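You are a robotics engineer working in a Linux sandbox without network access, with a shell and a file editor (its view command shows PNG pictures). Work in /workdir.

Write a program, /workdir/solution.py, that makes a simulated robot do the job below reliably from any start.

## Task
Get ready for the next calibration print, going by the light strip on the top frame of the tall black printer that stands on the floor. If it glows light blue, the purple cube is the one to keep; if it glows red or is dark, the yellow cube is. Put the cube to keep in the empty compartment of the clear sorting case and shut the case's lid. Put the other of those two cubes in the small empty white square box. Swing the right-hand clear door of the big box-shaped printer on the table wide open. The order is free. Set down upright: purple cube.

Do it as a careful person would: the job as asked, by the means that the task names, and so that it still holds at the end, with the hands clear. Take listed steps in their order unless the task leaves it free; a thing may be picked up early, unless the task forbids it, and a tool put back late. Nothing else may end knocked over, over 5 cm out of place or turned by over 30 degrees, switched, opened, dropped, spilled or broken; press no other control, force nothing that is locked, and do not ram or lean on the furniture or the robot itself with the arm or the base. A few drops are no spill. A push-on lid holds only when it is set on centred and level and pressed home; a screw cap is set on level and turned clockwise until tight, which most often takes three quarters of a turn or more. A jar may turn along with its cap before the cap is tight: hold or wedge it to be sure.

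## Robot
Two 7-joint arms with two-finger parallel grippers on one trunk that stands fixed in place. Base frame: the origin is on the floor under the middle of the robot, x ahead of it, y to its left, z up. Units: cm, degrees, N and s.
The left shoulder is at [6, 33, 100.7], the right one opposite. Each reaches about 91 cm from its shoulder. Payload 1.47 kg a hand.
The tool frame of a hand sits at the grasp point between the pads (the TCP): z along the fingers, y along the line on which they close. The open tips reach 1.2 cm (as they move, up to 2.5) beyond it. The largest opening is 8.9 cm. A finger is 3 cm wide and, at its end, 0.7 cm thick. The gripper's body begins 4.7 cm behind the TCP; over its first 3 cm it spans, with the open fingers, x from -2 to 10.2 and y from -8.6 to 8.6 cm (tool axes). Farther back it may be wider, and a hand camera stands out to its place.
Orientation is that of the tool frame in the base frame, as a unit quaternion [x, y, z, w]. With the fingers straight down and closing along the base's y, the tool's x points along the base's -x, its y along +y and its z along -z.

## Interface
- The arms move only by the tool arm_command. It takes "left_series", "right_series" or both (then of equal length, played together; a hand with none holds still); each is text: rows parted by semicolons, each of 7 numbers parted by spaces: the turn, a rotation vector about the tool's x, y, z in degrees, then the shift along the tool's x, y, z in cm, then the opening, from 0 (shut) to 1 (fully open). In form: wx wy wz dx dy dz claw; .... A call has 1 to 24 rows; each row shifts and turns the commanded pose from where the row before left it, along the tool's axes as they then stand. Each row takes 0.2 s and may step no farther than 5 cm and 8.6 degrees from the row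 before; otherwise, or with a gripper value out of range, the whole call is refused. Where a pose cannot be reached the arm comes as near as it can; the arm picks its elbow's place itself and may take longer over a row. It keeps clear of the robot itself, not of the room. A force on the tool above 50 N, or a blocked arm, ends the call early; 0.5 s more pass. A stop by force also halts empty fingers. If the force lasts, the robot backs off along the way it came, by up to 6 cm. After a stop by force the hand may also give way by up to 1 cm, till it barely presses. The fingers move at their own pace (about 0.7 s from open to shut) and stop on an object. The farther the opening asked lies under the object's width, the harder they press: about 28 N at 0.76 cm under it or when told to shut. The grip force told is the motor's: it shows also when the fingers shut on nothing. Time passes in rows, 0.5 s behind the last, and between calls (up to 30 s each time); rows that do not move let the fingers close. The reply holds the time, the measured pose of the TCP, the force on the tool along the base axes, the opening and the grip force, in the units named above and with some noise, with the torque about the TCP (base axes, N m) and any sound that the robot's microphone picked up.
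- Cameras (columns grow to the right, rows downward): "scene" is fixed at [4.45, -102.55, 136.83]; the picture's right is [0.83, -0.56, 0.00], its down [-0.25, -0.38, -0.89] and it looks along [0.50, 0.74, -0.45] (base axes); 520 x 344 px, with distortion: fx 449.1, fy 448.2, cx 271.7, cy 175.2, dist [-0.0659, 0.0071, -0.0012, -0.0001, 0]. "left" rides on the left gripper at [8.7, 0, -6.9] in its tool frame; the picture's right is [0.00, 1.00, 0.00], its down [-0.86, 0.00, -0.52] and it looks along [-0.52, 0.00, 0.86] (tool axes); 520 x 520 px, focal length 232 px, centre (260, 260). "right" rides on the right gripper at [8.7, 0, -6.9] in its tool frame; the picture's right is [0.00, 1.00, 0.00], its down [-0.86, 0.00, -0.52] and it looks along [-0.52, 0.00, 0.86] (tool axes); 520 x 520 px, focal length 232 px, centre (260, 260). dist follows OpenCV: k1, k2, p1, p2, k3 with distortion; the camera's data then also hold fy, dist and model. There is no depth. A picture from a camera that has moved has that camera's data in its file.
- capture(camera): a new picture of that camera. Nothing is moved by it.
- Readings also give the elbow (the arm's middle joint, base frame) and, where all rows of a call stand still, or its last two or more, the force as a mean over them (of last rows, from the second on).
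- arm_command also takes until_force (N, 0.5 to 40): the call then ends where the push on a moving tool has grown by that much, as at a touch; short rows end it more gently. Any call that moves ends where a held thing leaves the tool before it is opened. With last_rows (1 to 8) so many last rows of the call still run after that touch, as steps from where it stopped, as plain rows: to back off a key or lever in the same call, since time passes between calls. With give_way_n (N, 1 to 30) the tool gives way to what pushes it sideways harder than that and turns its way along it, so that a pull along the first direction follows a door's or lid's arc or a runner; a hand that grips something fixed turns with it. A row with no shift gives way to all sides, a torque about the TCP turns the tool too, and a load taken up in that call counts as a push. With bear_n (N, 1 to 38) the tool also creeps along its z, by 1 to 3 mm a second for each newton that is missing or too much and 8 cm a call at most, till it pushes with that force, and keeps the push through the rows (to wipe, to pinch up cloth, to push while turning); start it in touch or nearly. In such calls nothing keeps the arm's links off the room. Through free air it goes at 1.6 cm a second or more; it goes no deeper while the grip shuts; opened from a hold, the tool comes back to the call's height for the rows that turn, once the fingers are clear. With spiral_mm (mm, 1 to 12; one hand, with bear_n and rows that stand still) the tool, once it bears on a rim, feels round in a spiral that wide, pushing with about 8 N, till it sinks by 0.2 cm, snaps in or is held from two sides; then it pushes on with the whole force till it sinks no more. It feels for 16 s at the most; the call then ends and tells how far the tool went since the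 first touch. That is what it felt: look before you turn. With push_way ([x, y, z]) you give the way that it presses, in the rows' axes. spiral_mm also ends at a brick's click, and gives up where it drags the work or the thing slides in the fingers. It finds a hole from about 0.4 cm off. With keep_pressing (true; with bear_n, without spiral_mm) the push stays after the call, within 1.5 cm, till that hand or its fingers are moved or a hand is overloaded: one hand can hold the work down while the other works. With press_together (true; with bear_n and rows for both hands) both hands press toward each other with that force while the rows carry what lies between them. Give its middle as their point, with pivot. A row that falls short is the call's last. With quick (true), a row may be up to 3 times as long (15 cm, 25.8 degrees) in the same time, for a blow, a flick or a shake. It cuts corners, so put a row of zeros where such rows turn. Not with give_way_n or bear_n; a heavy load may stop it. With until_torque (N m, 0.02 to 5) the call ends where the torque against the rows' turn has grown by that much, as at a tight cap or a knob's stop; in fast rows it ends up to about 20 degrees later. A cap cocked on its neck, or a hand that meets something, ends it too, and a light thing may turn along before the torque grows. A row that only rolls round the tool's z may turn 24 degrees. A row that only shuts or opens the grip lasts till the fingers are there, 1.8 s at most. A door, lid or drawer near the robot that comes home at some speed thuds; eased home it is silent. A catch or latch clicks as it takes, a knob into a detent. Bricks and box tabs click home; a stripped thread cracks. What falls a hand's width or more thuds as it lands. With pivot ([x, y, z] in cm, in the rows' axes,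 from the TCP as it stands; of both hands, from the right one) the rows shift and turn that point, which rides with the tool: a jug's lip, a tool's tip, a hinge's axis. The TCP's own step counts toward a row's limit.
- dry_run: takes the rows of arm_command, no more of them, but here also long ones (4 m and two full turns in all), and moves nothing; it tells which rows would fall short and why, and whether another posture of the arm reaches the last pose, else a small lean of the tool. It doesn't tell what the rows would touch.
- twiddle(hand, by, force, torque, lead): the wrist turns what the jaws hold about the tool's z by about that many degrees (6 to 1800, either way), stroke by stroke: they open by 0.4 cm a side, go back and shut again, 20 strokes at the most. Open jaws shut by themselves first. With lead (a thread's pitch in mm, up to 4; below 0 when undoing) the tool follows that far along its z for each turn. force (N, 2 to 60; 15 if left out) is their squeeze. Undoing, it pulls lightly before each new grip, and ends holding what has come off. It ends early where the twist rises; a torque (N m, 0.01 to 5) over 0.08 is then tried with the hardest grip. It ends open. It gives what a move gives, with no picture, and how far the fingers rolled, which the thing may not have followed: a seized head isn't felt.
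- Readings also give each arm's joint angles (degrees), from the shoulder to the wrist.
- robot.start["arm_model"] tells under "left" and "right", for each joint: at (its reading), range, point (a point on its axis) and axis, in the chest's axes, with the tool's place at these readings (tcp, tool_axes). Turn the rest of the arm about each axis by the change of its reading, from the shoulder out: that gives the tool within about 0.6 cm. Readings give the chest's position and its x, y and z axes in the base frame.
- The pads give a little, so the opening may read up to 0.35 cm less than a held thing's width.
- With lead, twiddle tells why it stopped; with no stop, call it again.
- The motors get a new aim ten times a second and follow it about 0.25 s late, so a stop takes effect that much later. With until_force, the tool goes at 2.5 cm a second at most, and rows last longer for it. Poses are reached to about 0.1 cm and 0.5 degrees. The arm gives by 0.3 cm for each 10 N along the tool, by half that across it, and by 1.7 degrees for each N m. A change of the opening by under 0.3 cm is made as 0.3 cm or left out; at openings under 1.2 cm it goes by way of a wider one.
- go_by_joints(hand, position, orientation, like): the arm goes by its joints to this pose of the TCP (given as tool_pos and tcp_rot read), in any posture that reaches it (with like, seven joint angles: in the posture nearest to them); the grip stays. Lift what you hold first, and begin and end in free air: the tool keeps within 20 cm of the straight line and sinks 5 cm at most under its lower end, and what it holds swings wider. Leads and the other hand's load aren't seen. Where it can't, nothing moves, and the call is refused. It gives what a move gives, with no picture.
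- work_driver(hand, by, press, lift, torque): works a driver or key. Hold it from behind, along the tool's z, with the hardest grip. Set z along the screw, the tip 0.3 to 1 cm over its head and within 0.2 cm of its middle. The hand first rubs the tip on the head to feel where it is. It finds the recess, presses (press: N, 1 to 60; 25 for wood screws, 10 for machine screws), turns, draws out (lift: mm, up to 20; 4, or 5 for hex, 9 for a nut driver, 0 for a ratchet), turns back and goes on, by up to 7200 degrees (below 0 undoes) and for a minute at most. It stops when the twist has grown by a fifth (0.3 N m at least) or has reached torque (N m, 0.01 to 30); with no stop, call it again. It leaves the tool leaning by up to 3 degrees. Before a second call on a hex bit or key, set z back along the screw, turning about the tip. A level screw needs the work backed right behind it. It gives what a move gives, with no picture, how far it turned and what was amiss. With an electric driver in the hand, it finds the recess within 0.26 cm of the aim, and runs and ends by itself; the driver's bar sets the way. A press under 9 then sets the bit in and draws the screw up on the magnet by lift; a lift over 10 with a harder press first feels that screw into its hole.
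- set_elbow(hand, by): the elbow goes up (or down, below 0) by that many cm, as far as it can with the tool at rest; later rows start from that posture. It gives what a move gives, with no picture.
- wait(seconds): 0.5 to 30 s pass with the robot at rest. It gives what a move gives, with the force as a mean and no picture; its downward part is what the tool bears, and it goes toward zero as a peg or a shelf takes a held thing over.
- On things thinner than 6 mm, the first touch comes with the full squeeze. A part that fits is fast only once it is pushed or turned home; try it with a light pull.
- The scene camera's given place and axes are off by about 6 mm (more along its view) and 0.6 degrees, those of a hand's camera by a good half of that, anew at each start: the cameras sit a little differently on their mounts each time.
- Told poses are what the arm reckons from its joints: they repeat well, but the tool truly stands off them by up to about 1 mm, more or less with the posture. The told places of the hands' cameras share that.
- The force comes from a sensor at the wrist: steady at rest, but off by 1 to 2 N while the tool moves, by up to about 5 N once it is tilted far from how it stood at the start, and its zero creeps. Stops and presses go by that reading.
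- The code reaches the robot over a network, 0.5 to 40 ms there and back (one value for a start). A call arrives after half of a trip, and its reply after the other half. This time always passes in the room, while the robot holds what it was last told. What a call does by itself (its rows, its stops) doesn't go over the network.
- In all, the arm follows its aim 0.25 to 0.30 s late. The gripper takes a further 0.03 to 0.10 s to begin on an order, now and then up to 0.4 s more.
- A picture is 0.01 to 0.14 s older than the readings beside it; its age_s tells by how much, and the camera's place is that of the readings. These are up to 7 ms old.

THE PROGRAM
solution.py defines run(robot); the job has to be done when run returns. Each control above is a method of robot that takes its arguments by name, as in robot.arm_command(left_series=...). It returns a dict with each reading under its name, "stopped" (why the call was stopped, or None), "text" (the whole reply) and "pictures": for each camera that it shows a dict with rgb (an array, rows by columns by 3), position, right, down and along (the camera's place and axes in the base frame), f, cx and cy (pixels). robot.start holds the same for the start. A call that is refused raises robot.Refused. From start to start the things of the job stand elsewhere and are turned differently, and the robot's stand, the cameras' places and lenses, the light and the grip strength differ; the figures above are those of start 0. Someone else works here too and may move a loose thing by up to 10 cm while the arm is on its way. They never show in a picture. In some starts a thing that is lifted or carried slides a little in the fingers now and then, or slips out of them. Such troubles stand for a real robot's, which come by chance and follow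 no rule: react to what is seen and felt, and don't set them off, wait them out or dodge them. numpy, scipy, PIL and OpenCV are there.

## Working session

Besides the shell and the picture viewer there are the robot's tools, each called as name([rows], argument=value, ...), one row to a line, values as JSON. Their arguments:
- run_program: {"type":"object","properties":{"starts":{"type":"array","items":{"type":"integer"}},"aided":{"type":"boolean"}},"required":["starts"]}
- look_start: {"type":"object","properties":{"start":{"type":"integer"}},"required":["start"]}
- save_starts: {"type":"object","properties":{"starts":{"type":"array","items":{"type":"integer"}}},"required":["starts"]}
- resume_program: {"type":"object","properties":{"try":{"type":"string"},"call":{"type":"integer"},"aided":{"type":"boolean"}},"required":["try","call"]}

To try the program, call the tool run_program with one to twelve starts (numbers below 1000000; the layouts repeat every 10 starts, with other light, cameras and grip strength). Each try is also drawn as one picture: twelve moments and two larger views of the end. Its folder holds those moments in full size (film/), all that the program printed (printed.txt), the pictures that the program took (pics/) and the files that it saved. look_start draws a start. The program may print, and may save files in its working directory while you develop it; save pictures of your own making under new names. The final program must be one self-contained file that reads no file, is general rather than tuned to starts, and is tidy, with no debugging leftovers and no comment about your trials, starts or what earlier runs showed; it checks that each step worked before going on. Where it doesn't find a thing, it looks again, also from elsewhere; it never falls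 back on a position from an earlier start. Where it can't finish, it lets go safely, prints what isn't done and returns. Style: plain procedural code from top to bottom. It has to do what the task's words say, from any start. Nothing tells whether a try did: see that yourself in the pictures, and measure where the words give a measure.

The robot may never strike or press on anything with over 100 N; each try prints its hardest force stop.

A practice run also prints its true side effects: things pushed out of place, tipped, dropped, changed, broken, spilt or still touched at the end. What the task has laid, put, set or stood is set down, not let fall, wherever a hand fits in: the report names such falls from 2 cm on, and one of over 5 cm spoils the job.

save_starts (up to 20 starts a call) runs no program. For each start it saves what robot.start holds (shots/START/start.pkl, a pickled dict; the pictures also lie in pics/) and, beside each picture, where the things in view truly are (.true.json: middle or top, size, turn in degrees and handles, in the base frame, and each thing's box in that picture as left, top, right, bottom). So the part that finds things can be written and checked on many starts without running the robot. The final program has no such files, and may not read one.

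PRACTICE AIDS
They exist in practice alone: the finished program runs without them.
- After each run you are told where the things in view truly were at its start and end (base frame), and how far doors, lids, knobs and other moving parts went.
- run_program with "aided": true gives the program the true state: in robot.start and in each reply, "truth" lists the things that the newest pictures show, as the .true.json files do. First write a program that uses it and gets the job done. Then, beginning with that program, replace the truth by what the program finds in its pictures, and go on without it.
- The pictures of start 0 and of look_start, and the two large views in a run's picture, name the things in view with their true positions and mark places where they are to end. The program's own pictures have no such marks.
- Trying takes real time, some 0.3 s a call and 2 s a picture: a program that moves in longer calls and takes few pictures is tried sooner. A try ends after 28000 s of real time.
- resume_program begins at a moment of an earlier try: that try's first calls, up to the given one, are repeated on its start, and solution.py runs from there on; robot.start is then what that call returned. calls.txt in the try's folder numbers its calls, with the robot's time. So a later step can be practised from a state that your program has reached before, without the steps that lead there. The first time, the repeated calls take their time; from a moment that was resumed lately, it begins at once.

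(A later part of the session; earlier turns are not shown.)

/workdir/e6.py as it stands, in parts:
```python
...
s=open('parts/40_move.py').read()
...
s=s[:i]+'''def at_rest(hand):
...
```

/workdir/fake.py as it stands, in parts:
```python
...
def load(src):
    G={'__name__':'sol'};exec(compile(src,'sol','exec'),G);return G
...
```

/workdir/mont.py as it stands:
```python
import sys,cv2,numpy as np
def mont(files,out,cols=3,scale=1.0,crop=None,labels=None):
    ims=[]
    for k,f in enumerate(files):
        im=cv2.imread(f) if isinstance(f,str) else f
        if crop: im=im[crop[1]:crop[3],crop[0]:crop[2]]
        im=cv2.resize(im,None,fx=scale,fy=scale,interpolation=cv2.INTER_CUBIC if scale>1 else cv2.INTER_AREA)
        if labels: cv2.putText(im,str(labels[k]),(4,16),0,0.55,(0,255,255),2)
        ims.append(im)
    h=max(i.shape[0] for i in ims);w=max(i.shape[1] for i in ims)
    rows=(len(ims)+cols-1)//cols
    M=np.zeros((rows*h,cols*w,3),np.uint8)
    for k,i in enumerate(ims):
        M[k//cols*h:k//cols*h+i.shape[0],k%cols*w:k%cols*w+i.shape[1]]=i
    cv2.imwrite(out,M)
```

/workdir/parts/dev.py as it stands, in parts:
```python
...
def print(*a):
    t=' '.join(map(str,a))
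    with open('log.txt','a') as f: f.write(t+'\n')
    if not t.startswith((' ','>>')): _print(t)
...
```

run_program(starts=[310,311,312,313,314,315,316,317,318,319])

```text
start 310: the program ran to its end; ended at 277 s after 144 calls; force stops 0; side effects: none; picture: runs/028_start310/film.png
truly, at the start (base frame, cm): test cube middle [63.4, -29.2, 73.1], turned -94.0 degrees; sorting case compartment top [67.5, -50.8, 72.3], turned -114.0 degrees; sorting case lid middle [75.4, -51.6, 81.0], turned to 100.0 degrees (shut 0.0, open 170.0); test cube middle [67.0, -32.4, 73.0], turned -3.0 degrees; mould box middle [86.3, -32.1, 73.8], turned -116.0 degrees; cube printer right door middle [54.1, -1.0, 103.7], turned to 0.0 degrees (shut 0.0, open 120.0); cube printer left door middle [54.1, 27.7, 103.7], turned to 0.0 degrees (shut 0.0, open 120.0)
truly, at the end (base frame, cm): test cube middle [63.4, -29.2, 73.1], turned -94.0 degrees; sorting case compartment top [67.5, -50.8, 72.3], turned -114.0 degrees; sorting case lid middle [75.4, -51.6, 81.0], turned to 100.0 degrees (shut 0.0, open 170.0); test cube middle [67.0, -32.4, 73.0], turned -3.0 degrees; mould box middle [86.3, -32.1, 73.8], turned -116.0 degrees; cube printer right door middle [38.7, -22.9, 103.7], turned to 114.2 degrees (shut 0.0, open 120.0); cube printer left door middle [54.1, 27.7, 103.7], turned to 0.0 degrees (shut 0.0, open 120.0); delta printer plug middle [49.0, -66.6, 115.9], turned -150.0 degrees; hanging socket bar middle [50.5, -69.0, 124.5], turned -150.0 degrees
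truly, parts that move: sorting case lid turns from 0 (shut) to 170 (open) degrees: 100 at the start, 100 to 100 on the way, 100 at the end; cube printer right door turns from 0 (shut) to 120 (open) degrees: 0 at the start, 0 to 114.2 on the way, 114.2 at the end; cube printer left door turns from 0 (shut) to 120 (open) degrees: 0 at the start, 0 to 0 on the way, 0 at the end; cube printer bed slides from -40 (shut) to 340 (open) mm: 0.1 at the start, 0.1 to 0.1 on the way, 0.1 at the end
Not done: the cubes and the lid: could not find: box

start 311: the program ran to its end; ended at 248 s after 130 calls; force stops 0; side effects: none; picture: runs/028_start311/film.png
truly, at the start (base frame, cm): test cube middle [76.2, -31.6, 73.1], turned -34.0 degrees; sorting case compartment top [72.5, -50.8, 72.3], turned -114.0 degrees; sorting case lid middle [80.4, -51.6, 81.0], turned to 100.0 degrees (shut 0.0, open 170.0); test cube middle [67.7, -25.4, 73.0], turned 6.0 degrees; mould box middle [87.8, -25.6, 73.8], turned 157.0 degrees; cube printer right door middle [59.1, -1.0, 103.7], turned to 0.0 degrees (shut 0.0, open 120.0); cube printer left door middle [59.1, 27.7, 103.7], turned to 0.0 degrees (shut 0.0, open 120.0)
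truly, at the end (base frame, cm): test cube middle [69.9, -48.9, 73.3], turned -23.0 degrees; sorting case compartment top [72.5, -50.8, 72.3], turned -114.0 degrees; sorting case lid middle [73.2, -48.4, 74.5], turned to 0.9 degrees (shut 0.0, open 170.0); test cube middle [87.8, -25.6, 73.4], turned -46.0 degrees; mould box middle [87.8, -25.6, 73.8], turned 157.0 degrees; cube printer right door middle [44.0, -23.6, 103.7], turned to 116.8 degrees (shut 0.0, open 120.0); cube printer left door middle [59.1, 27.7, 103.7], turned to 0.0 degrees (shut 0.0, open 120.0); delta printer plug middle [54.0, -66.6, 115.9], turned -150.0 degrees; hanging socket bar middle [55.5, -69.0, 124.5], turned -150.0 degrees
truly, parts that move: sorting case lid turns from 0 (shut) to 170 (open) degrees: 100 at the start, 0.6 to 100 on the way, 0.9 at the end; cube printer right door turns from 0 (shut) to 120 (open) degrees: 0 at the start, 0 to 116.8 on the way, 116.8 at the end; cube printer left door turns from 0 (shut) to 120 (open) degrees: 0 at the start, 0 to 0 on the way, 0 at the end; cube printer bed slides from -40 (shut) to 340 (open) mm: 0.1 at the start, 0.1 to 0.1 on the way, 0.1 at the end
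The light strip is light blue, so the purple cube is the one to keep.
The job is done.

start 312: the program ran to its end; ended at 375 s after 211 calls; force stops 0; side effects: none; picture: runs/028_start312/film.png
truly, at the start (base frame, cm): test cube middle [58.6, 52.7, 73.1], turned 7.0 degrees; sorting case compartment top [73.0, 43.7, 72.3], turned -69.0 degrees; sorting case lid middle [79.2, 48.7, 81.0], turned to 100.0 degrees (shut 0.0, open 170.0); test cube middle [53.6, 62.7, 73.0], turned -168.0 degrees; mould box middle [69.1, 72.3, 73.8], turned 166.0 degrees; cube printer right door middle [28.3, 69.4, 103.7], turned to 0.0 degrees (shut 0.0, open 120.0); delta printer plug middle [71.1, 19.5, 115.9], turned -105.0 degrees
truly, at the end (base frame, cm): test cube middle [70.2, 42.5, 73.3], turned 21.0 degrees; sorting case compartment top [73.0, 43.7, 72.3], turned -69.0 degrees; sorting case lid middle [71.9, 45.9, 74.5], turned to 0.9 degrees (shut 0.0, open 170.0); test cube middle [69.0, 73.0, 73.4], turned -165.0 degrees; mould box middle [69.1, 72.3, 73.8], turned 166.0 degrees; cube printer right door middle [33.7, 42.7, 103.7], turned to 117.1 degrees (shut 0.0, open 120.0); cube printer left door middle [8.0, 89.7, 103.7], turned to 0.0 degrees (shut 0.0, open 120.0); printer manual middle [74.3, -41.7, 95.3], turned -33.0 degrees
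truly, parts that move: sorting case lid turns from 0 (shut) to 170 (open) degrees: 100 at the start, 0.6 to 100 on the way, 0.9 at the end; cube printer right door turns from 0 (shut) to 120 (open) degrees: 0 at the start, 0 to 117.1 on the way, 117.1 at the end; cube printer left door turns from 0 (shut) to 120 (open) degrees: 0 at the start, 0 to 0 on the way, 0 at the end; cube printer bed slides from -40 (shut) to 340 (open) mm: 0.1 at the start, 0.1 to 0.1 on the way, 0.1 at the end; delta printer left carriage slides from -110 (shut) to 320 (open) mm: -0 at the start, -0 to -0 on the way, -0 at the end
The light strip is light blue, so the purple cube is the one to keep.
The job is done.

start 313: the program ran to its end; ended at 254 s after 135 calls; force stops 0; side effects: none; picture: runs/028_start313/film.png
truly, at the start (base frame, cm): test cube middle [68.0, -37.9, 73.1], turned 52.0 degrees; sorting case compartment top [57.5, -55.8, 72.3], turned -114.0 degrees; sorting case lid middle [65.4, -56.6, 81.0], turned to 100.0 degrees (shut 0.0, open 170.0); test cube middle [68.9, -31.7, 73.0], turned -30.0 degrees; mould box middle [77.2, -37.2, 73.8], turned 20.0 degrees; cube printer right door middle [44.1, -6.0, 103.7], turned to 0.0 degrees (shut 0.0, open 120.0); cube printer left door middle [44.1, 22.7, 103.7], turned to 0.0 degrees (shut 0.0, open 120.0); delta printer plug middle [39.0, -71.6, 115.9], turned -150.0 degrees; hanging socket bar middle [40.5, -74.0, 124.5], turned -150.0 degrees
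truly, at the end (base frame, cm): test cube middle [54.6, -54.5, 73.3], turned 66.0 degrees; sorting case compartment top [57.5, -55.8, 72.3], turned -114.0 degrees; sorting case lid middle [58.3, -53.4, 74.5], turned to 0.9 degrees (shut 0.0, open 170.0); test cube middle [77.1, -37.2, 73.4], turned -15.0 degrees; mould box middle [77.2, -37.2, 73.8], turned 20.0 degrees; cube printer right door middle [28.8, -28.2, 103.7], turned to 115.3 degrees (shut 0.0, open 120.0); hanging socket bar middle [40.5, -74.0, 124.5], turned -150.0 degrees; delta printer plug middle [39.0, -71.6, 115.9], turned -150.0 degrees; cube printer left door middle [44.1, 22.7, 103.7], turned to 0.0 degrees (shut 0.0, open 120.0)
truly, parts that move: sorting case lid turns from 0 (shut) to 170 (open) degrees: 100 at the start, 0.6 to 100 on the way, 0.9 at the end; cube printer right door turns from 0 (shut) to 120 (open) degrees: 0 at the start, 0 to 115.3 on the way, 115.3 at the end; cube printer left door turns from 0 (shut) to 120 (open) degrees: 0 at the start, 0 to 0 on the way, 0 at the end; cube printer bed slides from -40 (shut) to 340 (open) mm: 0.1 at the start, 0.1 to 0.1 on the way, 0.1 at the end
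The light strip is light blue, so the purple cube is the one to keep.
The job is done.

start 314: the program ran to its end; ended at 251 s after 140 calls; force stops 0; side effects: none; picture: runs/028_start314/film.png
truly, at the start (base frame, cm): test cube middle [63.3, -27.1, 73.1], turned -122.0 degrees; sorting case compartment top [67.5, -45.8, 72.3], turned -114.0 degrees; sorting case lid middle [75.4, -46.6, 81.0], turned to 100.0 degrees (shut 0.0, open 170.0); test cube middle [68.2, -19.7, 73.0], turned -150.0 degrees; mould box middle [85.9, -23.0, 73.8], turned 87.0 degrees; cube printer right door middle [54.1, 4.0, 103.7], turned to 0.0 degrees (shut 0.0, open 120.0); delta printer plug middle [49.0, -61.6, 115.9], turned -150.0 degrees; hanging socket bar middle [50.5, -64.0, 124.5], turned -150.0 degrees; cube printer left door middle [54.1, 32.7, 103.7], turned to 0.0 degrees (shut 0.0, open 120.0)
truly, at the end (base frame, cm): test cube middle [64.7, -44.5, 73.3], turned -114.0 degrees; sorting case compartment top [67.5, -45.8, 72.3], turned -114.0 degrees; sorting case lid middle [68.3, -43.4, 74.5], turned to 0.9 degrees (shut 0.0, open 170.0); test cube middle [85.9, -23.1, 73.4], turned 105.0 degrees; mould box middle [85.9, -23.0, 73.8], turned 87.0 degrees; cube printer right door middle [39.0, -18.6, 103.7], turned to 116.7 degrees (shut 0.0, open 120.0); hanging socket bar middle [50.5, -64.0, 124.5], turned -150.0 degrees; cube printer left door middle [54.1, 32.7, 103.7], turned to 0.0 degrees (shut 0.0, open 120.0); delta printer plug middle [49.0, -61.6, 115.9], turned -150.0 degrees
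truly, parts that move: sorting case lid turns from 0 (shut) to 170 (open) degrees: 100 at the start, 0.6 to 100 on the way, 0.9 at the end; cube printer right door turns from 0 (shut) to 120 (open) degrees: 0 at the start, 0 to 116.7 on the way, 116.7 at the end; cube printer left door turns from 0 (shut) to 120 (open) degrees: 0 at the start, 0 to 0 on the way, 0 at the end; cube printer bed slides from -40 (shut) to 340 (open) mm: 0.1 at the start, 0.1 to 0.1 on the way, 0.1 at the end
The light strip is light blue, so the purple cube is the one to keep.
The job is done.

start 315: the program ran to its end; ended at 268 s after 139 calls; force stops 0; side effects: none; picture: runs/028_start315/film.png
truly, at the start (base frame, cm): test cube middle [79.2, -22.2, 73.1], turned -26.0 degrees; sorting case compartment top [72.5, -50.8, 72.3], turned -114.0 degrees; sorting case lid middle [80.4, -51.6, 81.0], turned to 100.0 degrees (shut 0.0, open 170.0); test cube middle [84.6, -23.8, 73.0], turned 124.0 degrees; mould box middle [91.9, -34.5, 73.8], turned -98.0 degrees; cube printer right door middle [59.1, -1.0, 103.7], turned to 0.0 degrees (shut 0.0, open 120.0); delta printer plug middle [54.0, -66.6, 115.9], turned -150.0 degrees; hanging socket bar middle [55.5, -69.0, 124.5], turned -150.0 degrees; cube printer left door middle [59.1, 27.7, 103.7], turned to 0.0 degrees (shut 0.0, open 120.0)
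truly, at the end (base frame, cm): test cube middle [69.8, -48.7, 73.3], turned -25.0 degrees; sorting case compartment top [72.4, -50.8, 72.3], turned -114.0 degrees; sorting case lid middle [73.2, -48.4, 74.5], turned to 0.9 degrees (shut 0.0, open 170.0); test cube middle [91.9, -34.6, 73.4], turned 90.0 degrees; mould box middle [91.9, -34.5, 73.8], turned -98.0 degrees; cube printer right door middle [43.9, -23.4, 103.7], turned to 116.2 degrees (shut 0.0, open 120.0); cube printer left door middle [59.1, 27.7, 103.7], turned to 0.0 degrees (shut 0.0, open 120.0); delta printer plug middle [54.0, -66.6, 115.9], turned -150.0 degrees; hanging socket bar middle [55.5, -69.0, 124.5], turned -150.0 degrees
truly, parts that move: sorting case lid turns from 0 (shut) to 170 (open) degrees: 100 at the start, 0.7 to 100 on the way, 0.9 at the end; cube printer right door turns from 0 (shut) to 120 (open) degrees: 0 at the start, 0 to 116.2 on the way, 116.2 at the end; cube printer left door turns from 0 (shut) to 120 (open) degrees: 0 at the start, 0 to 0 on the way, 0 at the end; cube printer print head slides from 0 (shut) to 360 (open) mm: -0 at the start, -0 to -0 on the way, -0 at the end; cube printer bed slides from -40 (shut) to 340 (open) mm: 0.1 at the start, 0.1 to 0.1 on the way, 0.1 at the end
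The light strip is light blue, so the purple cube is the one to keep.
The job is done.

start 316: the program ran to its end; ended at 276 s after 142 calls; force stops 0; side effects: none; picture: runs/028_start316/film.png
truly, at the start (base frame, cm): test cube middle [61.3, -27.2, 73.1], turned -112.0 degrees; sorting case compartment top [67.5, -45.8, 72.3], turned -114.0 degrees; sorting case lid middle [75.4, -46.6, 81.0], turned to 100.0 degrees (shut 0.0, open 170.0); test cube middle [80.1, -27.2, 73.0], turned -18.0 degrees; mould box middle [84.1, -19.9, 73.8], turned 95.0 degrees; cube printer right door middle [54.1, 4.0, 103.7], turned to 0.0 degrees (shut 0.0, open 120.0); cube printer left door middle [54.1, 32.7, 103.7], turned to 0.0 degrees (shut 0.0, open 120.0); delta printer plug middle [49.0, -61.6, 115.9], turned -150.0 degrees; hanging socket bar middle [50.5, -64.0, 124.5], turned -150.0 degrees
truly, at the end (base frame, cm): test cube middle [64.4, -44.5, 73.3], turned -114.0 degrees; sorting case compartment top [67.4, -45.7, 72.3], turned -114.0 degrees; sorting case lid middle [68.2, -43.4, 74.5], turned to 0.9 degrees (shut 0.0, open 170.0); test cube middle [84.1, -19.8, 73.4], turned -45.0 degrees; mould box middle [84.1, -19.9, 73.8], turned 95.0 degrees; cube printer right door middle [38.8, -18.1, 103.7], turned to 115.1 degrees (shut 0.0, open 120.0); hanging socket bar middle [50.5, -64.0, 124.5], turned -150.0 degrees; cube printer left door middle [54.1, 32.7, 103.7], turned to 0.0 degrees (shut 0.0, open 120.0); delta printer plug middle [49.0, -61.6, 115.9], turned -150.0 degrees
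truly, parts that move: sorting case lid turns from 0 (shut) to 170 (open) degrees: 100 at the start, 0.7 to 100 on the way, 0.9 at the end; cube printer right door turns from 0 (shut) to 120 (open) degrees: 0 at the start, 0 to 115.1 on the way, 115.1 at the end; cube printer left door turns from 0 (shut) to 120 (open) degrees: 0 at the start, 0 to 0 on the way, 0 at the end; cube printer bed slides from -40 (shut) to 340 (open) mm: 0.1 at the start, 0.1 to 0.1 on the way, 0.1 at the end
The light strip is light blue, so the purple cube is the one to keep.
The job is done.

start 317: the program ran to its end; ended at 324 s after 169 calls; force stops 0; side effects: none; picture: runs/028_start317/film.png
truly, at the start (base frame, cm): test cube middle [71.5, -27.0, 73.1], turned -154.0 degrees; sorting case compartment top [67.5, -45.8, 72.3], turned -114.0 degrees; sorting case lid middle [75.4, -46.6, 81.0], turned to 100.0 degrees (shut 0.0, open 170.0); test cube middle [66.4, -25.5, 73.0], turned -76.0 degrees; mould box middle [86.9, -25.8, 73.8], turned 27.0 degrees; cube printer right door middle [54.1, 4.1, 103.7], turned to 0.0 degrees (shut 0.0, open 120.0); delta printer plug middle [49.0, -61.6, 115.9], turned -150.0 degrees; hanging socket bar middle [50.5, -64.0, 124.5], turned -150.0 degrees; cube printer left door middle [54.1, 32.7, 103.7], turned to 0.0 degrees (shut 0.0, open 120.0)
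truly, at the end (base frame, cm): test cube middle [65.0, -43.8, 73.3], turned 156.0 degrees; sorting case compartment top [67.6, -45.8, 72.3], turned -114.0 degrees; sorting case lid middle [68.4, -43.4, 74.5], turned to 0.9 degrees (shut 0.0, open 170.0); test cube middle [86.8, -25.9, 73.4], turned -75.0 degrees; mould box middle [86.9, -25.8, 73.8], turned 27.0 degrees; cube printer right door middle [39.0, -18.7, 103.7], turned to 117.2 degrees (shut 0.0, open 120.0); hanging socket bar middle [50.5, -64.0, 124.5], turned -150.0 degrees; cube printer left door middle [54.1, 32.7, 103.7], turned to 0.0 degrees (shut 0.0, open 120.0); delta printer plug middle [49.0, -61.6, 115.9], turned -150.0 degrees
truly, parts that move: sorting case lid turns from 0 (shut) to 170 (open) degrees: 100 at the start, 0.7 to 100 on the way, 0.9 at the end; cube printer right door turns from 0 (shut) to 120 (open) degrees: 0 at the start, 0 to 117.2 on the way, 117.2 at the end; cube printer left door turns from 0 (shut) to 120 (open) degrees: 0 at the start, 0 to 0 on the way, 0 at the end; cube printer bed slides from -40 (shut) to 340 (open) mm: 0.1 at the start, 0.1 to 0.1 on the way, 0.1 at the end
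The light strip is light blue, so the purple cube is the one to keep.
The job is done.

start 318: the program ran to its end; ended at 250 s after 133 calls; force stops 0; side effects: none; picture: runs/028_start318/film.png
truly, at the start (base frame, cm): test cube middle [69.2, -26.9, 73.1], turned 76.0 degrees; sorting case compartment top [67.5, -45.8, 72.3], turned -114.0 degrees; sorting case lid middle [75.4, -46.6, 81.0], turned to 100.0 degrees (shut 0.0, open 170.0); test cube middle [64.4, -26.2, 73.0], turned 58.0 degrees; mould box middle [87.7, -22.7, 73.8], turned 115.0 degrees; cube printer right door middle [54.1, 4.0, 103.7], turned to 0.0 degrees (shut 0.0, open 120.0); delta printer plug middle [49.0, -61.6, 115.9], turned -150.0 degrees; hanging socket bar middle [50.5, -64.0, 124.5], turned -150.0 degrees; cube printer left door middle [54.1, 32.7, 103.7], turned to 0.0 degrees (shut 0.0, open 120.0)
truly, at the end (base frame, cm): test cube middle [64.6, -44.6, 73.3], turned 66.0 degrees; sorting case compartment top [67.5, -45.8, 72.3], turned -114.0 degrees; sorting case lid middle [68.3, -43.4, 74.5], turned to 0.9 degrees (shut 0.0, open 170.0); test cube middle [87.8, -22.7, 73.4], turned 15.0 degrees; mould box middle [87.7, -22.7, 73.8], turned 115.0 degrees; cube printer right door middle [39.0, -18.5, 103.7], turned to 116.5 degrees (shut 0.0, open 120.0); hanging socket bar middle [50.5, -64.0, 124.5], turned -150.0 degrees; delta printer plug middle [49.0, -61.6, 115.9], turned -150.0 degrees; cube printer left door middle [54.1, 32.7, 103.7], turned to 0.0 degrees (shut 0.0, open 120.0)
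truly, parts that move: sorting case lid turns from 0 (shut) to 170 (open) degrees: 100 at the start, 0.6 to 100 on the way, 0.9 at the end; cube printer right door turns from 0 (shut) to 120 (open) degrees: 0 at the start, 0 to 116.5 on the way, 116.5 at the end; cube printer left door turns from 0 (shut) to 120 (open) degrees: 0 at the start, 0 to 0 on the way, 0 at the end; cube printer bed slides from -40 (shut) to 340 (open) mm: 0.1 at the start, 0.1 to 0.1 on the way, 0.1 at the end
The light strip is light blue, so the purple cube is the one to keep.
The job is done.

start 319: the program ran to its end; ended at 273 s after 147 calls; force stops 0; side effects: none; picture: runs/028_start319/film.png
truly, at the start (base frame, cm): test cube middle [61.2, -32.1, 73.1], turned 33.0 degrees; sorting case compartment top [67.5, -50.8, 72.3], turned -114.0 degrees; sorting case lid middle [75.4, -51.6, 81.0], turned to 100.0 degrees (shut 0.0, open 170.0); test cube middle [68.9, -24.2, 73.0], turned -33.0 degrees; mould box middle [83.8, -30.1, 73.8], turned 177.0 degrees; cube printer right door middle [54.1, -0.9, 103.7], turned to 0.0 degrees (shut 0.0, open 120.0); cube printer left door middle [54.1, 27.7, 103.7], turned to 0.0 degrees (shut 0.0, open 120.0); hanging socket bar middle [50.5, -69.0, 124.5], turned -150.0 degrees
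truly, at the end (base frame, cm): test cube middle [64.6, -49.5, 73.4], turned 66.0 degrees; sorting case compartment top [67.5, -50.8, 72.3], turned -114.0 degrees; sorting case lid middle [68.3, -48.4, 74.5], turned to 0.9 degrees (shut 0.0, open 170.0); test cube middle [84.5, -29.7, 73.4], turned -60.0 degrees; mould box middle [83.8, -30.1, 73.8], turned 177.0 degrees; cube printer right door middle [38.9, -23.4, 103.7], turned to 116.2 degrees (shut 0.0, open 120.0); cube printer left door middle [54.1, 27.7, 103.7], turned to 0.0 degrees (shut 0.0, open 120.0); hanging socket bar middle [50.5, -69.0, 124.5], turned -150.0 degrees
truly, parts that move: sorting case lid turns from 0 (shut) to 170 (open) degrees: 100 at the start, 0.6 to 100 on the way, 0.9 at the end; cube printer right door turns from 0 (shut) to 120 (open) degrees: 0 at the start, 0 to 116.3 on the way, 116.2 at the end; cube printer left door turns from 0 (shut) to 120 (open) degrees: 0 at the start, 0 to 0 on the way, 0 at the end; cube printer bed slides from -40 (shut) to 340 (open) mm: 0.1 at the start, 0.1 to 0.1 on the way, 0.1 at the end
The light strip is light blue, so the purple cube is the one to keep.
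The job is done.
```

```bash
cd /workdir && cmp solution.py final_v2.py && python - <<'E'
from mont import mont
import glob
f=sorted(x for x in glob.glob('runs/028_start310/pics/*.png') if '/000_' not in x)
lab=[x.split('/')[-1][:5] for x in f]; print(lab)
mont(f[1:7],'v/a310.png',cols=3,scale=0.9,labels=lab[1:7])
E
```

```text
['026_r', '036_r', '039_r', '041_r', '045_r', '050_r', '056_r', '061_r', '064_r', '066_r', '071_r', '076_r', '081_r', '085_r', '088_r', '090_r', '094_r', '099_r', '104_r', '109_r', '112_r', '114_r', '118_r', '120_r', '125_r', '138_r', '164_r']
```

View /workdir/v/a310.png

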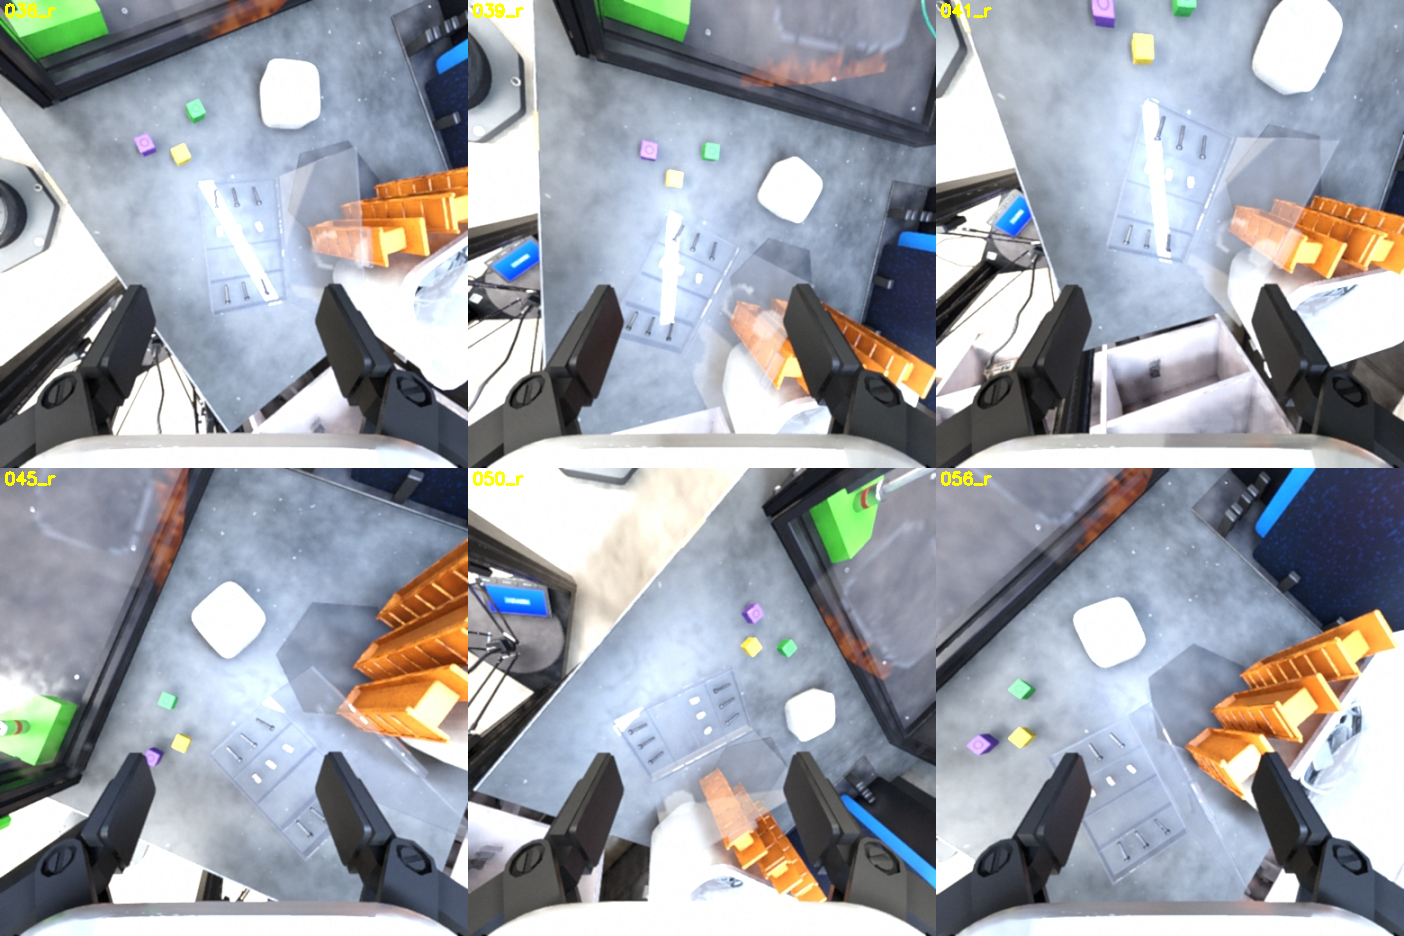

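```bash
cd /workdir && cat > t63.py <<'E'
import glob,cv2,numpy as np,re
rows={}
for d in sorted(glob.glob('runs/0[12]*_start*')):
    k=int(d.split('start')[1])
    fs=sorted(x for x in glob.glob(d+'/pics/*.png') if '/000_' not in x)
    if len(fs)<8: continue
    h='left' if 'left' in fs[1] else 'right'
    a=cv2.imread(f'{d}/pics/000_{h}.png')[:420].mean(2); b=cv2.imread(fs[1])[:420].mean(2)
    rows[k]=(np.median(b),(b>245).mean(),np.median(a),(a>245).mean(),cv2.imread(f'{d}/pics/000_{h}.png')[470:510,200:320].mean())
o=sorted(rows,key=lambda k:-rows[k][0])
print(len(o))
for k in o[:12]+o[len(o)//2:len(o)//2+2]+o[-6:]: print(k,'search med %.0f sat %.2f | start med %.0f sat %.2f body %.0f'%rows[k])
E
python t63.py; ls shots | wc -l; cat parts/57_things.py | grep -n "def " 
```

```text
78
310 search med 175 sat 0.14 | start med 173 sat 0.26 body 208
27 search med 118 sat 0.01 | start med 120 sat 0.08 body 254
122 search med 110 sat 0.02 | start med 133 sat 0.06 body 254
21 search med 107 sat 0.01 | start med 94 sat 0.02 body 245
29 search med 104 sat 0.01 | start med 94 sat 0.00 body 85
20 search med 103 sat 0.01 | start med 88 sat 0.00 body 198
4 search med 103 sat 0.01 | start med 85 sat 0.00 body 213
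204 search med 103 sat 0.01 | start med 86 sat 0.00 body 230
315 search med 101 sat 0.01 | start med 107 sat 0.00 body 246
45 search med 100 sat 0.01 | start med 100 sat 0.00 body 166
128 search med 100 sat 0.01 | start med 93 sat 0.00 body 250
129 search med 100 sat 0.01 | start med 95 sat 0.01 body 221
126 search med 92 sat 0.01 | start med 87 sat 0.00 body 220
209 search med 92 sat 0.01 | start med 90 sat 0.00 body 229
49 search med 84 sat 0.00 | start med 72 sat 0.00 body 183
37 search med 82 sat 0.00 | start med 84 sat 0.00 body 215
208 search med 80 sat 0.00 | start med 82 sat 0.00 body 204
206 search med 80 sat 0.00 | start med 86 sat 0.00 body 230
5 search med 78 sat 0.00 | start med 77 sat 0.00 body 174
132 search med 75 sat 0.00 | start med 97 sat 0.00 body 191
20
18:def in_work_area(points):
23:def behind_furniture(view, point):
28:def tint(view, name):
35:def box_mouth(view):
46:def find_cube(view, name):
52:    def outline(pose, height, scale=1.0):
56:    def match(pose, height, window):
84:def plan_view(view, image, middle, rot, step, count):
95:def seen_brightness(view):
101:def evidence(contrast, clear):
106:def rim_evidence(laid, _away):
111:def wall_evidence(laid, away):
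119:def line_scores(view, lines, judge, middle, yaw, reach, step):
127:        def laid(height, aside):
142:def line_points(lines, count):
147:def fit_lines(view, lines, judge, pose, reach, step, turns, stiffness=0.0):
160:def sight_spot(view):
165:def find_box(view):
179:def compartments(view, pose):
198:def empty_compartment(view, pose):
207:def track_case(view, faint=0.36):
220:def find_case(view):
236:def note_things(view, case_lost=False):
245:def search(robot, names):
271:def face_marking(view, face):
284:def side_to_raise(robot, view):
313:def strip_colour(view):
328:def read_strip(robot):
345:def handle_scores(view, angles):
359:def door_as_thought(view):
```

save_starts(starts=[1000,1001,1002,1003,1004,1005,1006,1007,1008,1009,1010,1011,1012,1013,1014,1015,1016,1017,1018,1019])

```text
shots/1000: start.pkl, pics/000_scene.true.json, pics/000_right.true.json, pics/000_left.true.json
shots/1001: start.pkl, pics/000_scene.true.json, pics/000_right.true.json, pics/000_left.true.json
shots/1002: start.pkl, pics/000_scene.true.json, pics/000_right.true.json, pics/000_left.true.json
shots/1003: start.pkl, pics/000_scene.true.json, pics/000_right.true.json, pics/000_left.true.json
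shots/1004: start.pkl, pics/000_scene.true.json, pics/000_right.true.json, pics/000_left.true.json
shots/1005: start.pkl, pics/000_scene.true.json, pics/000_right.true.json, pics/000_left.true.json
shots/1006: start.pkl, pics/000_scene.true.json, pics/000_right.true.json, pics/000_left.true.json
shots/1007: start.pkl, pics/000_scene.true.json, pics/000_right.true.json, pics/000_left.true.json
shots/1008: start.pkl, pics/000_scene.true.json, pics/000_right.true.json, pics/000_left.true.json
shots/1009: start.pkl, pics/000_scene.true.json, pics/000_right.true.json, pics/000_left.true.json
shots/1010: start.pkl, pics/000_scene.true.json, pics/000_right.true.json, pics/000_left.true.json
shots/1011: start.pkl, pics/000_scene.true.json, pics/000_right.true.json, pics/000_left.true.json
shots/1012: start.pkl, pics/000_scene.true.json, pics/000_right.true.json, pics/000_left.true.json
shots/1013: start.pkl, pics/000_scene.true.json, pics/000_right.true.json, pics/000_left.true.json
shots/1014: start.pkl, pics/000_scene.true.json, pics/000_right.true.json, pics/000_left.true.json
shots/1015: start.pkl, pics/000_scene.true.json, pics/000_right.true.json, pics/000_left.true.json
shots/1016: start.pkl, pics/000_scene.true.json, pics/000_right.true.json, pics/000_left.true.json
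shots/1017: start.pkl, pics/000_scene.true.json, pics/000_right.true.json, pics/000_left.true.json
shots/1018: start.pkl, pics/000_scene.true.json, pics/000_right.true.json, pics/000_left.true.json
shots/1019: start.pkl, pics/000_scene.true.json, pics/000_right.true.json, pics/000_left.true.json
```

save_starts(starts=[1020,1021,1022,1023,1024,1025,1026,1027,1028,1029,1030,1031,1032,1033,1034,1035,1036,1037,1038,1039])

```text
shots/1020: start.pkl, pics/000_scene.true.json, pics/000_right.true.json, pics/000_left.true.json
shots/1021: start.pkl, pics/000_scene.true.json, pics/000_right.true.json, pics/000_left.true.json
shots/1022: start.pkl, pics/000_scene.true.json, pics/000_right.true.json, pics/000_left.true.json
shots/1023: start.pkl, pics/000_scene.true.json, pics/000_right.true.json, pics/000_left.true.json
shots/1024: start.pkl, pics/000_scene.true.json, pics/000_right.true.json, pics/000_left.true.json
shots/1025: start.pkl, pics/000_scene.true.json, pics/000_right.true.json, pics/000_left.true.json
shots/1026: start.pkl, pics/000_scene.true.json, pics/000_right.true.json, pics/000_left.true.json
shots/1027: start.pkl, pics/000_scene.true.json, pics/000_right.true.json, pics/000_left.true.json
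shots/1028: start.pkl, pics/000_scene.true.json, pics/000_right.true.json, pics/000_left.true.json
shots/1029: start.pkl, pics/000_scene.true.json, pics/000_right.true.json, pics/000_left.true.json
shots/1030: start.pkl, pics/000_scene.true.json, pics/000_right.true.json, pics/000_left.true.json
shots/1031: start.pkl, pics/000_scene.true.json, pics/000_right.true.json, pics/000_left.true.json
shots/1032: start.pkl, pics/000_scene.true.json, pics/000_right.true.json, pics/000_left.true.json
shots/1033: start.pkl, pics/000_scene.true.json, pics/000_right.true.json, pics/000_left.true.json
shots/1034: start.pkl, pics/000_scene.true.json, pics/000_right.true.json, pics/000_left.true.json
shots/1035: start.pkl, pics/000_scene.true.json, pics/000_right.true.json, pics/000_left.true.json
shots/1036: start.pkl, pics/000_scene.true.json, pics/000_right.true.json, pics/000_left.true.json
shots/1037: start.pkl, pics/000_scene.true.json, pics/000_right.true.json, pics/000_left.true.json
shots/1038: start.pkl, pics/000_scene.true.json, pics/000_right.true.json, pics/000_left.true.json
shots/1039: start.pkl, pics/000_scene.true.json, pics/000_right.true.json, pics/000_left.true.json
```

save_starts(starts=[1040,1041,1042,1043,1044,1045,1046,1047,1048,1049,1050,1051,1052,1053,1054,1055,1056,1057,1058,1059])

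```text
shots/1040: start.pkl, pics/000_scene.true.json, pics/000_right.true.json, pics/000_left.true.json
shots/1041: start.pkl, pics/000_scene.true.json, pics/000_right.true.json, pics/000_left.true.json
shots/1042: start.pkl, pics/000_scene.true.json, pics/000_right.true.json, pics/000_left.true.json
shots/1043: start.pkl, pics/000_scene.true.json, pics/000_right.true.json, pics/000_left.true.json
shots/1044: start.pkl, pics/000_scene.true.json, pics/000_right.true.json, pics/000_left.true.json
shots/1045: start.pkl, pics/000_scene.true.json, pics/000_right.true.json, pics/000_left.true.json
shots/1046: start.pkl, pics/000_scene.true.json, pics/000_right.true.json, pics/000_left.true.json
shots/1047: start.pkl, pics/000_scene.true.json, pics/000_right.true.json, pics/000_left.true.json
shots/1048: start.pkl, pics/000_scene.true.json, pics/000_right.true.json, pics/000_left.true.json
shots/1049: start.pkl, pics/000_scene.true.json, pics/000_right.true.json, pics/000_left.true.json
shots/1050: start.pkl, pics/000_scene.true.json, pics/000_right.true.json, pics/000_left.true.json
shots/1051: start.pkl, pics/000_scene.true.json, pics/000_right.true.json, pics/000_left.true.json
shots/1052: start.pkl, pics/000_scene.true.json, pics/000_right.true.json, pics/000_left.true.json
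shots/1053: start.pkl, pics/000_scene.true.json, pics/000_right.true.json, pics/000_left.true.json
shots/1054: start.pkl, pics/000_scene.true.json, pics/000_right.true.json, pics/000_left.true.json
shots/1055: start.pkl, pics/000_scene.true.json, pics/000_right.true.json, pics/000_left.true.json
shots/1056: start.pkl, pics/000_scene.true.json, pics/000_right.true.json, pics/000_left.true.json
shots/1057: start.pkl, pics/000_scene.true.json, pics/000_right.true.json, pics/000_left.true.json
shots/1058: start.pkl, pics/000_scene.true.json, pics/000_right.true.json, pics/000_left.true.json
shots/1059: start.pkl, pics/000_scene.true.json, pics/000_right.true.json, pics/000_left.true.json
```

save_starts(starts=[1060,1061,1062,1063,1064,1065,1066,1067,1068,1069,1070,1071,1072,1073,1074,1075,1076,1077,1078,1079])

```text
shots/1060: start.pkl, pics/000_scene.true.json, pics/000_right.true.json, pics/000_left.true.json
shots/1061: start.pkl, pics/000_scene.true.json, pics/000_right.true.json, pics/000_left.true.json
shots/1062: start.pkl, pics/000_scene.true.json, pics/000_right.true.json, pics/000_left.true.json
shots/1063: start.pkl, pics/000_scene.true.json, pics/000_right.true.json, pics/000_left.true.json
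shots/1064: start.pkl, pics/000_scene.true.json, pics/000_right.true.json, pics/000_left.true.json
shots/1065: start.pkl, pics/000_scene.true.json, pics/000_right.true.json, pics/000_left.true.json
shots/1066: start.pkl, pics/000_scene.true.json, pics/000_right.true.json, pics/000_left.true.json
shots/1067: start.pkl, pics/000_scene.true.json, pics/000_right.true.json, pics/000_left.true.json
shots/1068: start.pkl, pics/000_scene.true.json, pics/000_right.true.json, pics/000_left.true.json
shots/1069: start.pkl, pics/000_scene.true.json, pics/000_right.true.json, pics/000_left.true.json
shots/1070: start.pkl, pics/000_scene.true.json, pics/000_right.true.json, pics/000_left.true.json
shots/1071: start.pkl, pics/000_scene.true.json, pics/000_right.true.json, pics/000_left.true.json
shots/1072: start.pkl, pics/000_scene.true.json, pics/000_right.true.json, pics/000_left.true.json
shots/1073: start.pkl, pics/000_scene.true.json, pics/000_right.true.json, pics/000_left.true.json
shots/1074: start.pkl, pics/000_scene.true.json, pics/000_right.true.json, pics/000_left.true.json
shots/1075: start.pkl, pics/000_scene.true.json, pics/000_right.true.json, pics/000_left.true.json
shots/1076: start.pkl, pics/000_scene.true.json, pics/000_right.true.json, pics/000_left.true.json
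shots/1077: start.pkl, pics/000_scene.true.json, pics/000_right.true.json, pics/000_left.true.json
shots/1078: start.pkl, pics/000_scene.true.json, pics/000_right.true.json, pics/000_left.true.json
shots/1079: start.pkl, pics/000_scene.true.json, pics/000_right.true.json, pics/000_left.true.json
```

save_starts(starts=[1080,1081,1082,1083,1084,1085,1086,1087,1088,1089,1090,1091,1092,1093,1094,1095,1096,1097,1098,1099])

```text
shots/1080: start.pkl, pics/000_scene.true.json, pics/000_right.true.json, pics/000_left.true.json
shots/1081: start.pkl, pics/000_scene.true.json, pics/000_right.true.json, pics/000_left.true.json
shots/1082: start.pkl, pics/000_scene.true.json, pics/000_right.true.json, pics/000_left.true.json
shots/1083: start.pkl, pics/000_scene.true.json, pics/000_right.true.json, pics/000_left.true.json
shots/1084: start.pkl, pics/000_scene.true.json, pics/000_right.true.json, pics/000_left.true.json
shots/1085: start.pkl, pics/000_scene.true.json, pics/000_right.true.json, pics/000_left.true.json
shots/1086: start.pkl, pics/000_scene.true.json, pics/000_right.true.json, pics/000_left.true.json
shots/1087: start.pkl, pics/000_scene.true.json, pics/000_right.true.json, pics/000_left.true.json
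shots/1088: start.pkl, pics/000_scene.true.json, pics/000_right.true.json, pics/000_left.true.json
shots/1089: start.pkl, pics/000_scene.true.json, pics/000_right.true.json, pics/000_left.true.json
shots/1090: start.pkl, pics/000_scene.true.json, pics/000_right.true.json, pics/000_left.true.json
shots/1091: start.pkl, pics/000_scene.true.json, pics/000_right.true.json, pics/000_left.true.json
shots/1092: start.pkl, pics/000_scene.true.json, pics/000_right.true.json, pics/000_left.true.json
shots/1093: start.pkl, pics/000_scene.true.json, pics/000_right.true.json, pics/000_left.true.json
shots/1094: start.pkl, pics/000_scene.true.json, pics/000_right.true.json, pics/000_left.true.json
shots/1095: start.pkl, pics/000_scene.true.json, pics/000_right.true.json, pics/000_left.true.json
shots/1096: start.pkl, pics/000_scene.true.json, pics/000_right.true.json, pics/000_left.true.json
shots/1097: start.pkl, pics/000_scene.true.json, pics/000_right.true.json, pics/000_left.true.json
shots/1098: start.pkl, pics/000_scene.true.json, pics/000_right.true.json, pics/000_left.true.json
shots/1099: start.pkl, pics/000_scene.true.json, pics/000_right.true.json, pics/000_left.true.json
```

```bash
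cd /workdir && cat > t64.py <<'E'
import glob,cv2,numpy as np,os
rows={}
for d in glob.glob('shots/*')+glob.glob('runs/0*_start*'):
    k=int(d.split('start')[1]) if 'start' in d else int(d.split('/')[1])
    if not os.path.exists(f'{d}/pics/000_scene.png') or k in rows: continue
    ims=[cv2.imread(f'{d}/pics/000_{c}.png') for c in('scene','left','right')]
    if any(i is None for i in ims): continue
    rows[k]=[np.median(i[:420].mean(2)) for i in ims]
ks=np.array(sorted(rows));M=np.array([rows[k] for k in ks]);R=M.copy()
for l in range(10): R[ks%10==l]/=np.median(M[ks%10==l],axis=0)
print(len(ks));o=np.argsort(-R[:,1:].max(1))
for i in o[:9]: print('bright',ks[i],M[i].round(),R[i].round(2))
o=np.argsort(R[:,1:].min(1))
for i in o[:6]: print('dark',ks[i],M[i].round(),R[i].round(2))
E
python t64.py
```

```text
192
bright 310 [ 83.  94. 173.] [0.92 0.96 1.98]
bright 105 [102. 171.  78.] [1.16 1.7  0.87]
bright 27 [ 95.  98. 120.] [1.01 0.98 1.45]
bright 122 [ 77. 133. 105.] [0.82 1.31 1.08]
bright 18 [103. 117. 102.] [1.13 1.26 1.19]
bright 1069 [ 90. 117.  84.] [1.   1.23 0.98]
bright 0 [ 80.  88. 107.] [0.88 0.9  1.23]
bright 43 [ 92. 102.  98.] [1.   1.17 1.23]
bright 1034 [101. 104. 103.] [1.13 1.08 1.22]
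dark 14 [ 90.  60. 103.] [1.   0.62 1.22]
dark 1051 [ 83. 115.  72.] [0.89 1.06 0.77]
dark 1016 [107.  78.  84.] [1.11 0.79 0.95]
dark 1014 [101.  81.  67.] [1.12 0.85 0.79]
dark 106 [92. 79. 76.] [0.96 0.81 0.86]
dark 1099 [93. 76. 87.] [1.03 0.81 1.02]
```

```bash
cd /workdir && cat > rp.py <<'E'
"""replay helpers"""
import json,glob,cv2,numpy as np
from scipy.spatial.transform import Rotation
from fake import load
np.set_printoptions(precision=2,suppress=True,linewidth=160)
class Replay:
    def __init__(s,run,gain=1.0,src='cand.py'):
        s.G=G=load(open(src).read()); s.run=run; s.gain=gain; s.W=W=G['WORLD']
        G['NOW']['chest position']=[0,0,100.69]; W.update(door=0.0,lid=100.0,moving='yellow')
        s.match=G['locate_room']([s.view(f'{run}/pics/000_{c}.png',8.89) for c in('scene','left','right')]); W['hinge']=G['in_room'](G['DOOR_HINGE'])
        s.files=sorted(x for x in glob.glob(f'{run}/pics/*.png') if '/000_' not in x)
    def view(s,f,op,force=0):
        G=s.G; d=json.load(open(f[:-4]+'.json')); im=cv2.imread(f)[...,::-1]; h=f.split('_')[-1][:-4]
        d['rgb']=np.uint8(np.clip(im*s.gain,0,255)) if h!='scene' else im.copy()
        if h!='scene':
            A=np.array([d['right'],d['down'],d['along']]); R=Rotation.from_matrix(A.T@G['CAMERA_AXES']).as_matrix()
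            G['NOW'].update({h+'_tool_pos':np.array(d['position'])-R@G['CAMERA_PLACE'],h+'_tcp_rot':Rotation.from_matrix(R).as_quat(),h+'_opening':op,h+'_gripper_force':force})
        return G['as_view'](d,h)
E
cat > t65.py <<'E'
from rp import *
R=Replay('runs/028_start310');G=R.G
V=[R.view(f,8.89) for f in R.files[:13]][1:]
gr=[G['slopes'](v['brightness'],0.9,0.04) for v in V]
def shell(p):
    a=np.radians(np.arange(7.5,360,15));c=np.c_[np.cos(a),np.sin(a)]
    return np.concatenate([np.c_[np.sign(c)*(h-r)+r*c,np.full(len(a),z)] for h,r,z in((p[0],p[1],3.5),(p[2],p[3],0))])
def sc(p):
    pts=shell(p)@G['about_z'](p[6]).T+[p[4],p[5],72]
    return sum(G['edge_strength'](g,G['silhouette'](G['project'](v,pts),96)).mean() for v,g in zip(V,gr))/len(V)
p=np.array([4.2,1.5,3.8,1.5,86.3,-32.1,-116])
for _ in range(3): p=G['polish'](sc,p,[.1,.3,.2,.3,.1,.1,2]); print(p,sc(p))
for v in V[:3]:
    px=G['project'](v,[86.3,-32.1,74]).astype(int); print(v['rgb'][px[1]-2:px[1]+2,px[0]].tolist())
E
python t65.py; sed -n 100,112p parts/57_things.py; sed -n 163,178p parts/57_things.py; cat parts/dev.py | head -40
```

```text
[   4.29    1.95    4.12    2.04   86.31  -31.63 -115.32] 0.7191486872961713
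[   4.29    1.95    4.12    2.04   86.31  -31.63 -115.33] 0.7191495093987331
[   4.29    1.95    4.12    2.04   86.31  -31.63 -115.33] 0.7191495093987331
[[255, 255, 255], [255, 255, 255], [255, 255, 255], [254, 254, 254]]
[[255, 255, 255], [255, 255, 255], [255, 255, 255], [255, 255, 255]]
[[255, 255, 255], [254, 254, 255], [255, 255, 255], [255, 255, 255]]

def evidence(contrast, clear):
    """From -1 to 1, with contrasts well over clear counting alike, and 0 for what is unseen."""
    return np.nan_to_num(np.tanh(contrast / clear))


def rim_evidence(laid, _away):
    """The box's rim is a line that is brighter than both its sides."""
    return evidence(laid(BOX_HEIGHT, 0) - np.maximum(laid(BOX_HEIGHT, -0.45), laid(BOX_HEIGHT, 0.45)), 0.06)


def wall_evidence(laid, away):
    """A clear wall has a bright line along its top and its foot, and its face is darker than what lies round it."""


def find_box(view):
    """The pose of the white box, where it was last seen or anywhere else in the picture, or None."""
    if "box" in WORLD:
        score, pose = fit_lines(view, BOX_LINES, rim_evidence, WORLD["box"], 1.2, 0.1, np.arange(-6, 6.1), 0.02)
        rim = line_points(BOX_LINES, 8) @ about_z(pose[2]).T + [*pose[:2], TABLE_TOP + BOX_HEIGHT]
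        if score > 0.36 * max(unhidden(view, project(view, rim)).mean(), 0.45):
            return pose
    anywhere = (*in_room([*np.mean(WORK_AREA, axis=0), 0])[:2], 0)
    pose = fit_lines(view, BOX_LINES, rim_evidence, anywhere, 36, 0.25, np.arange(0, 90, 6))[1]
    score, pose = fit_lines(view, BOX_LINES, rim_evidence, pose, 0.6, 0.1, np.arange(-4, 4.1))
    rim = line_points(BOX_LINES, 3) @ about_z(pose[2]).T + [*pose[:2], TABLE_TOP]
    return pose if score > 0.45 and sum(map(over_case, rim)) < 3 else None


import time as _time, pickle as _pk
np.set_printoptions(precision=2,suppress=True,linewidth=170)
_print=print
def print(*a):
    t=' '.join(map(str,a))
    with open('log.txt','a') as f: f.write(t+'\n')
    if not t.startswith((' ','>>')): _print(t)
_order=order
def order(robot,control,**a):
    h=a.get('hand') or ('left' if 'left_series' in a else 'right')
    r=_order(robot,control,**a)
    x=''
    if control=='go_by_joints': x='err %.1f gap %.1f'%(abs(joints(h)-a['like']).max(),clearance(h,joints(h))[0])
    if control=='arm_command': x='rows %d %s'%(a[h+'_series'].count(';')+1,{k:v for k,v in a.items() if 'series' not in k} or '')
    extra=[l for l in r['text'].split('\n') if not any(l.startswith(k) for k in('time','left_','right_','chest','left joints','right joints'))]
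    print('  t=%.1f'%NOW['time'],control[:3],h[0],np.array(NOW[h+'_tool_pos']),' '.join('%d'%v for v in joints(h)),'F',NOW[h+'_contact_force'],'o',NOW[h+'_opening'],'g',NOW[h+'_gripper_force'],x,(r['stopped'] or '')[11:85],[e for e in extra if e and not e.startswith(('stopped','hardest','stops so'))] or '')
    st=r['stopped'] or ''
    if st and 'as much as was asked' not in st or 'leant' in r['text']: _print('STOP t=%.0f'%NOW['time'],st[:110])
    return r
def why_gap(hand,q,opening=None,without=(),touching=(),close=False,instead=None):
    opening = NOW[hand + "_opening"] if opening is None else opening
    m,r,l=arm_balls(hand,q,opening);out=[]
    credit=close*np.interp(l,[6,7,8,9],[0,.8,1.5,1.7])
    for name,b in {**obstacles(),**(instead or {})}.items():
        if name in without: continue
        g=block_gap(m,r,*b)[0];use=(l>(1 if name in STAND else 0))&((l<9)|(name not in touching))
        k=np.where(use,g+credit,99).argmin();out.append((round(float(g[k]+credit[k]),1),name,'L%d'%l[k],'raw %.1f'%g[k]))
    return sorted(out)[:3]
_LOG=[]
def picture(robot,camera):
    import sys
    r=robot.capture(camera=camera);p=r['pictures'][camera]
    d={'shot':p,'camera':camera,'truth':r.get('truth'),'now':{k:v for k,v in NOW.items() if k not in('pictures','truth','arm_model')},
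       'world':{k:v for k,v in WORLD.items() if 'views' not in k},'who':[f.f_code.co_name for f in (sys._getframe(1),sys._getframe(2))]}
    v=as_view(p,camera);v['truth']=r.get('truth')
    d['errors']={k:m['error'] for k,m in MOUNTS.items()}
    _LOG.append(1)
    if type(robot).__name__!='Fake': _pk.dump(d,open('shot%02d.pkl'%len(_LOG),'wb'))
    print('  picture',len(_LOG),camera,d['who'])
    return v
```

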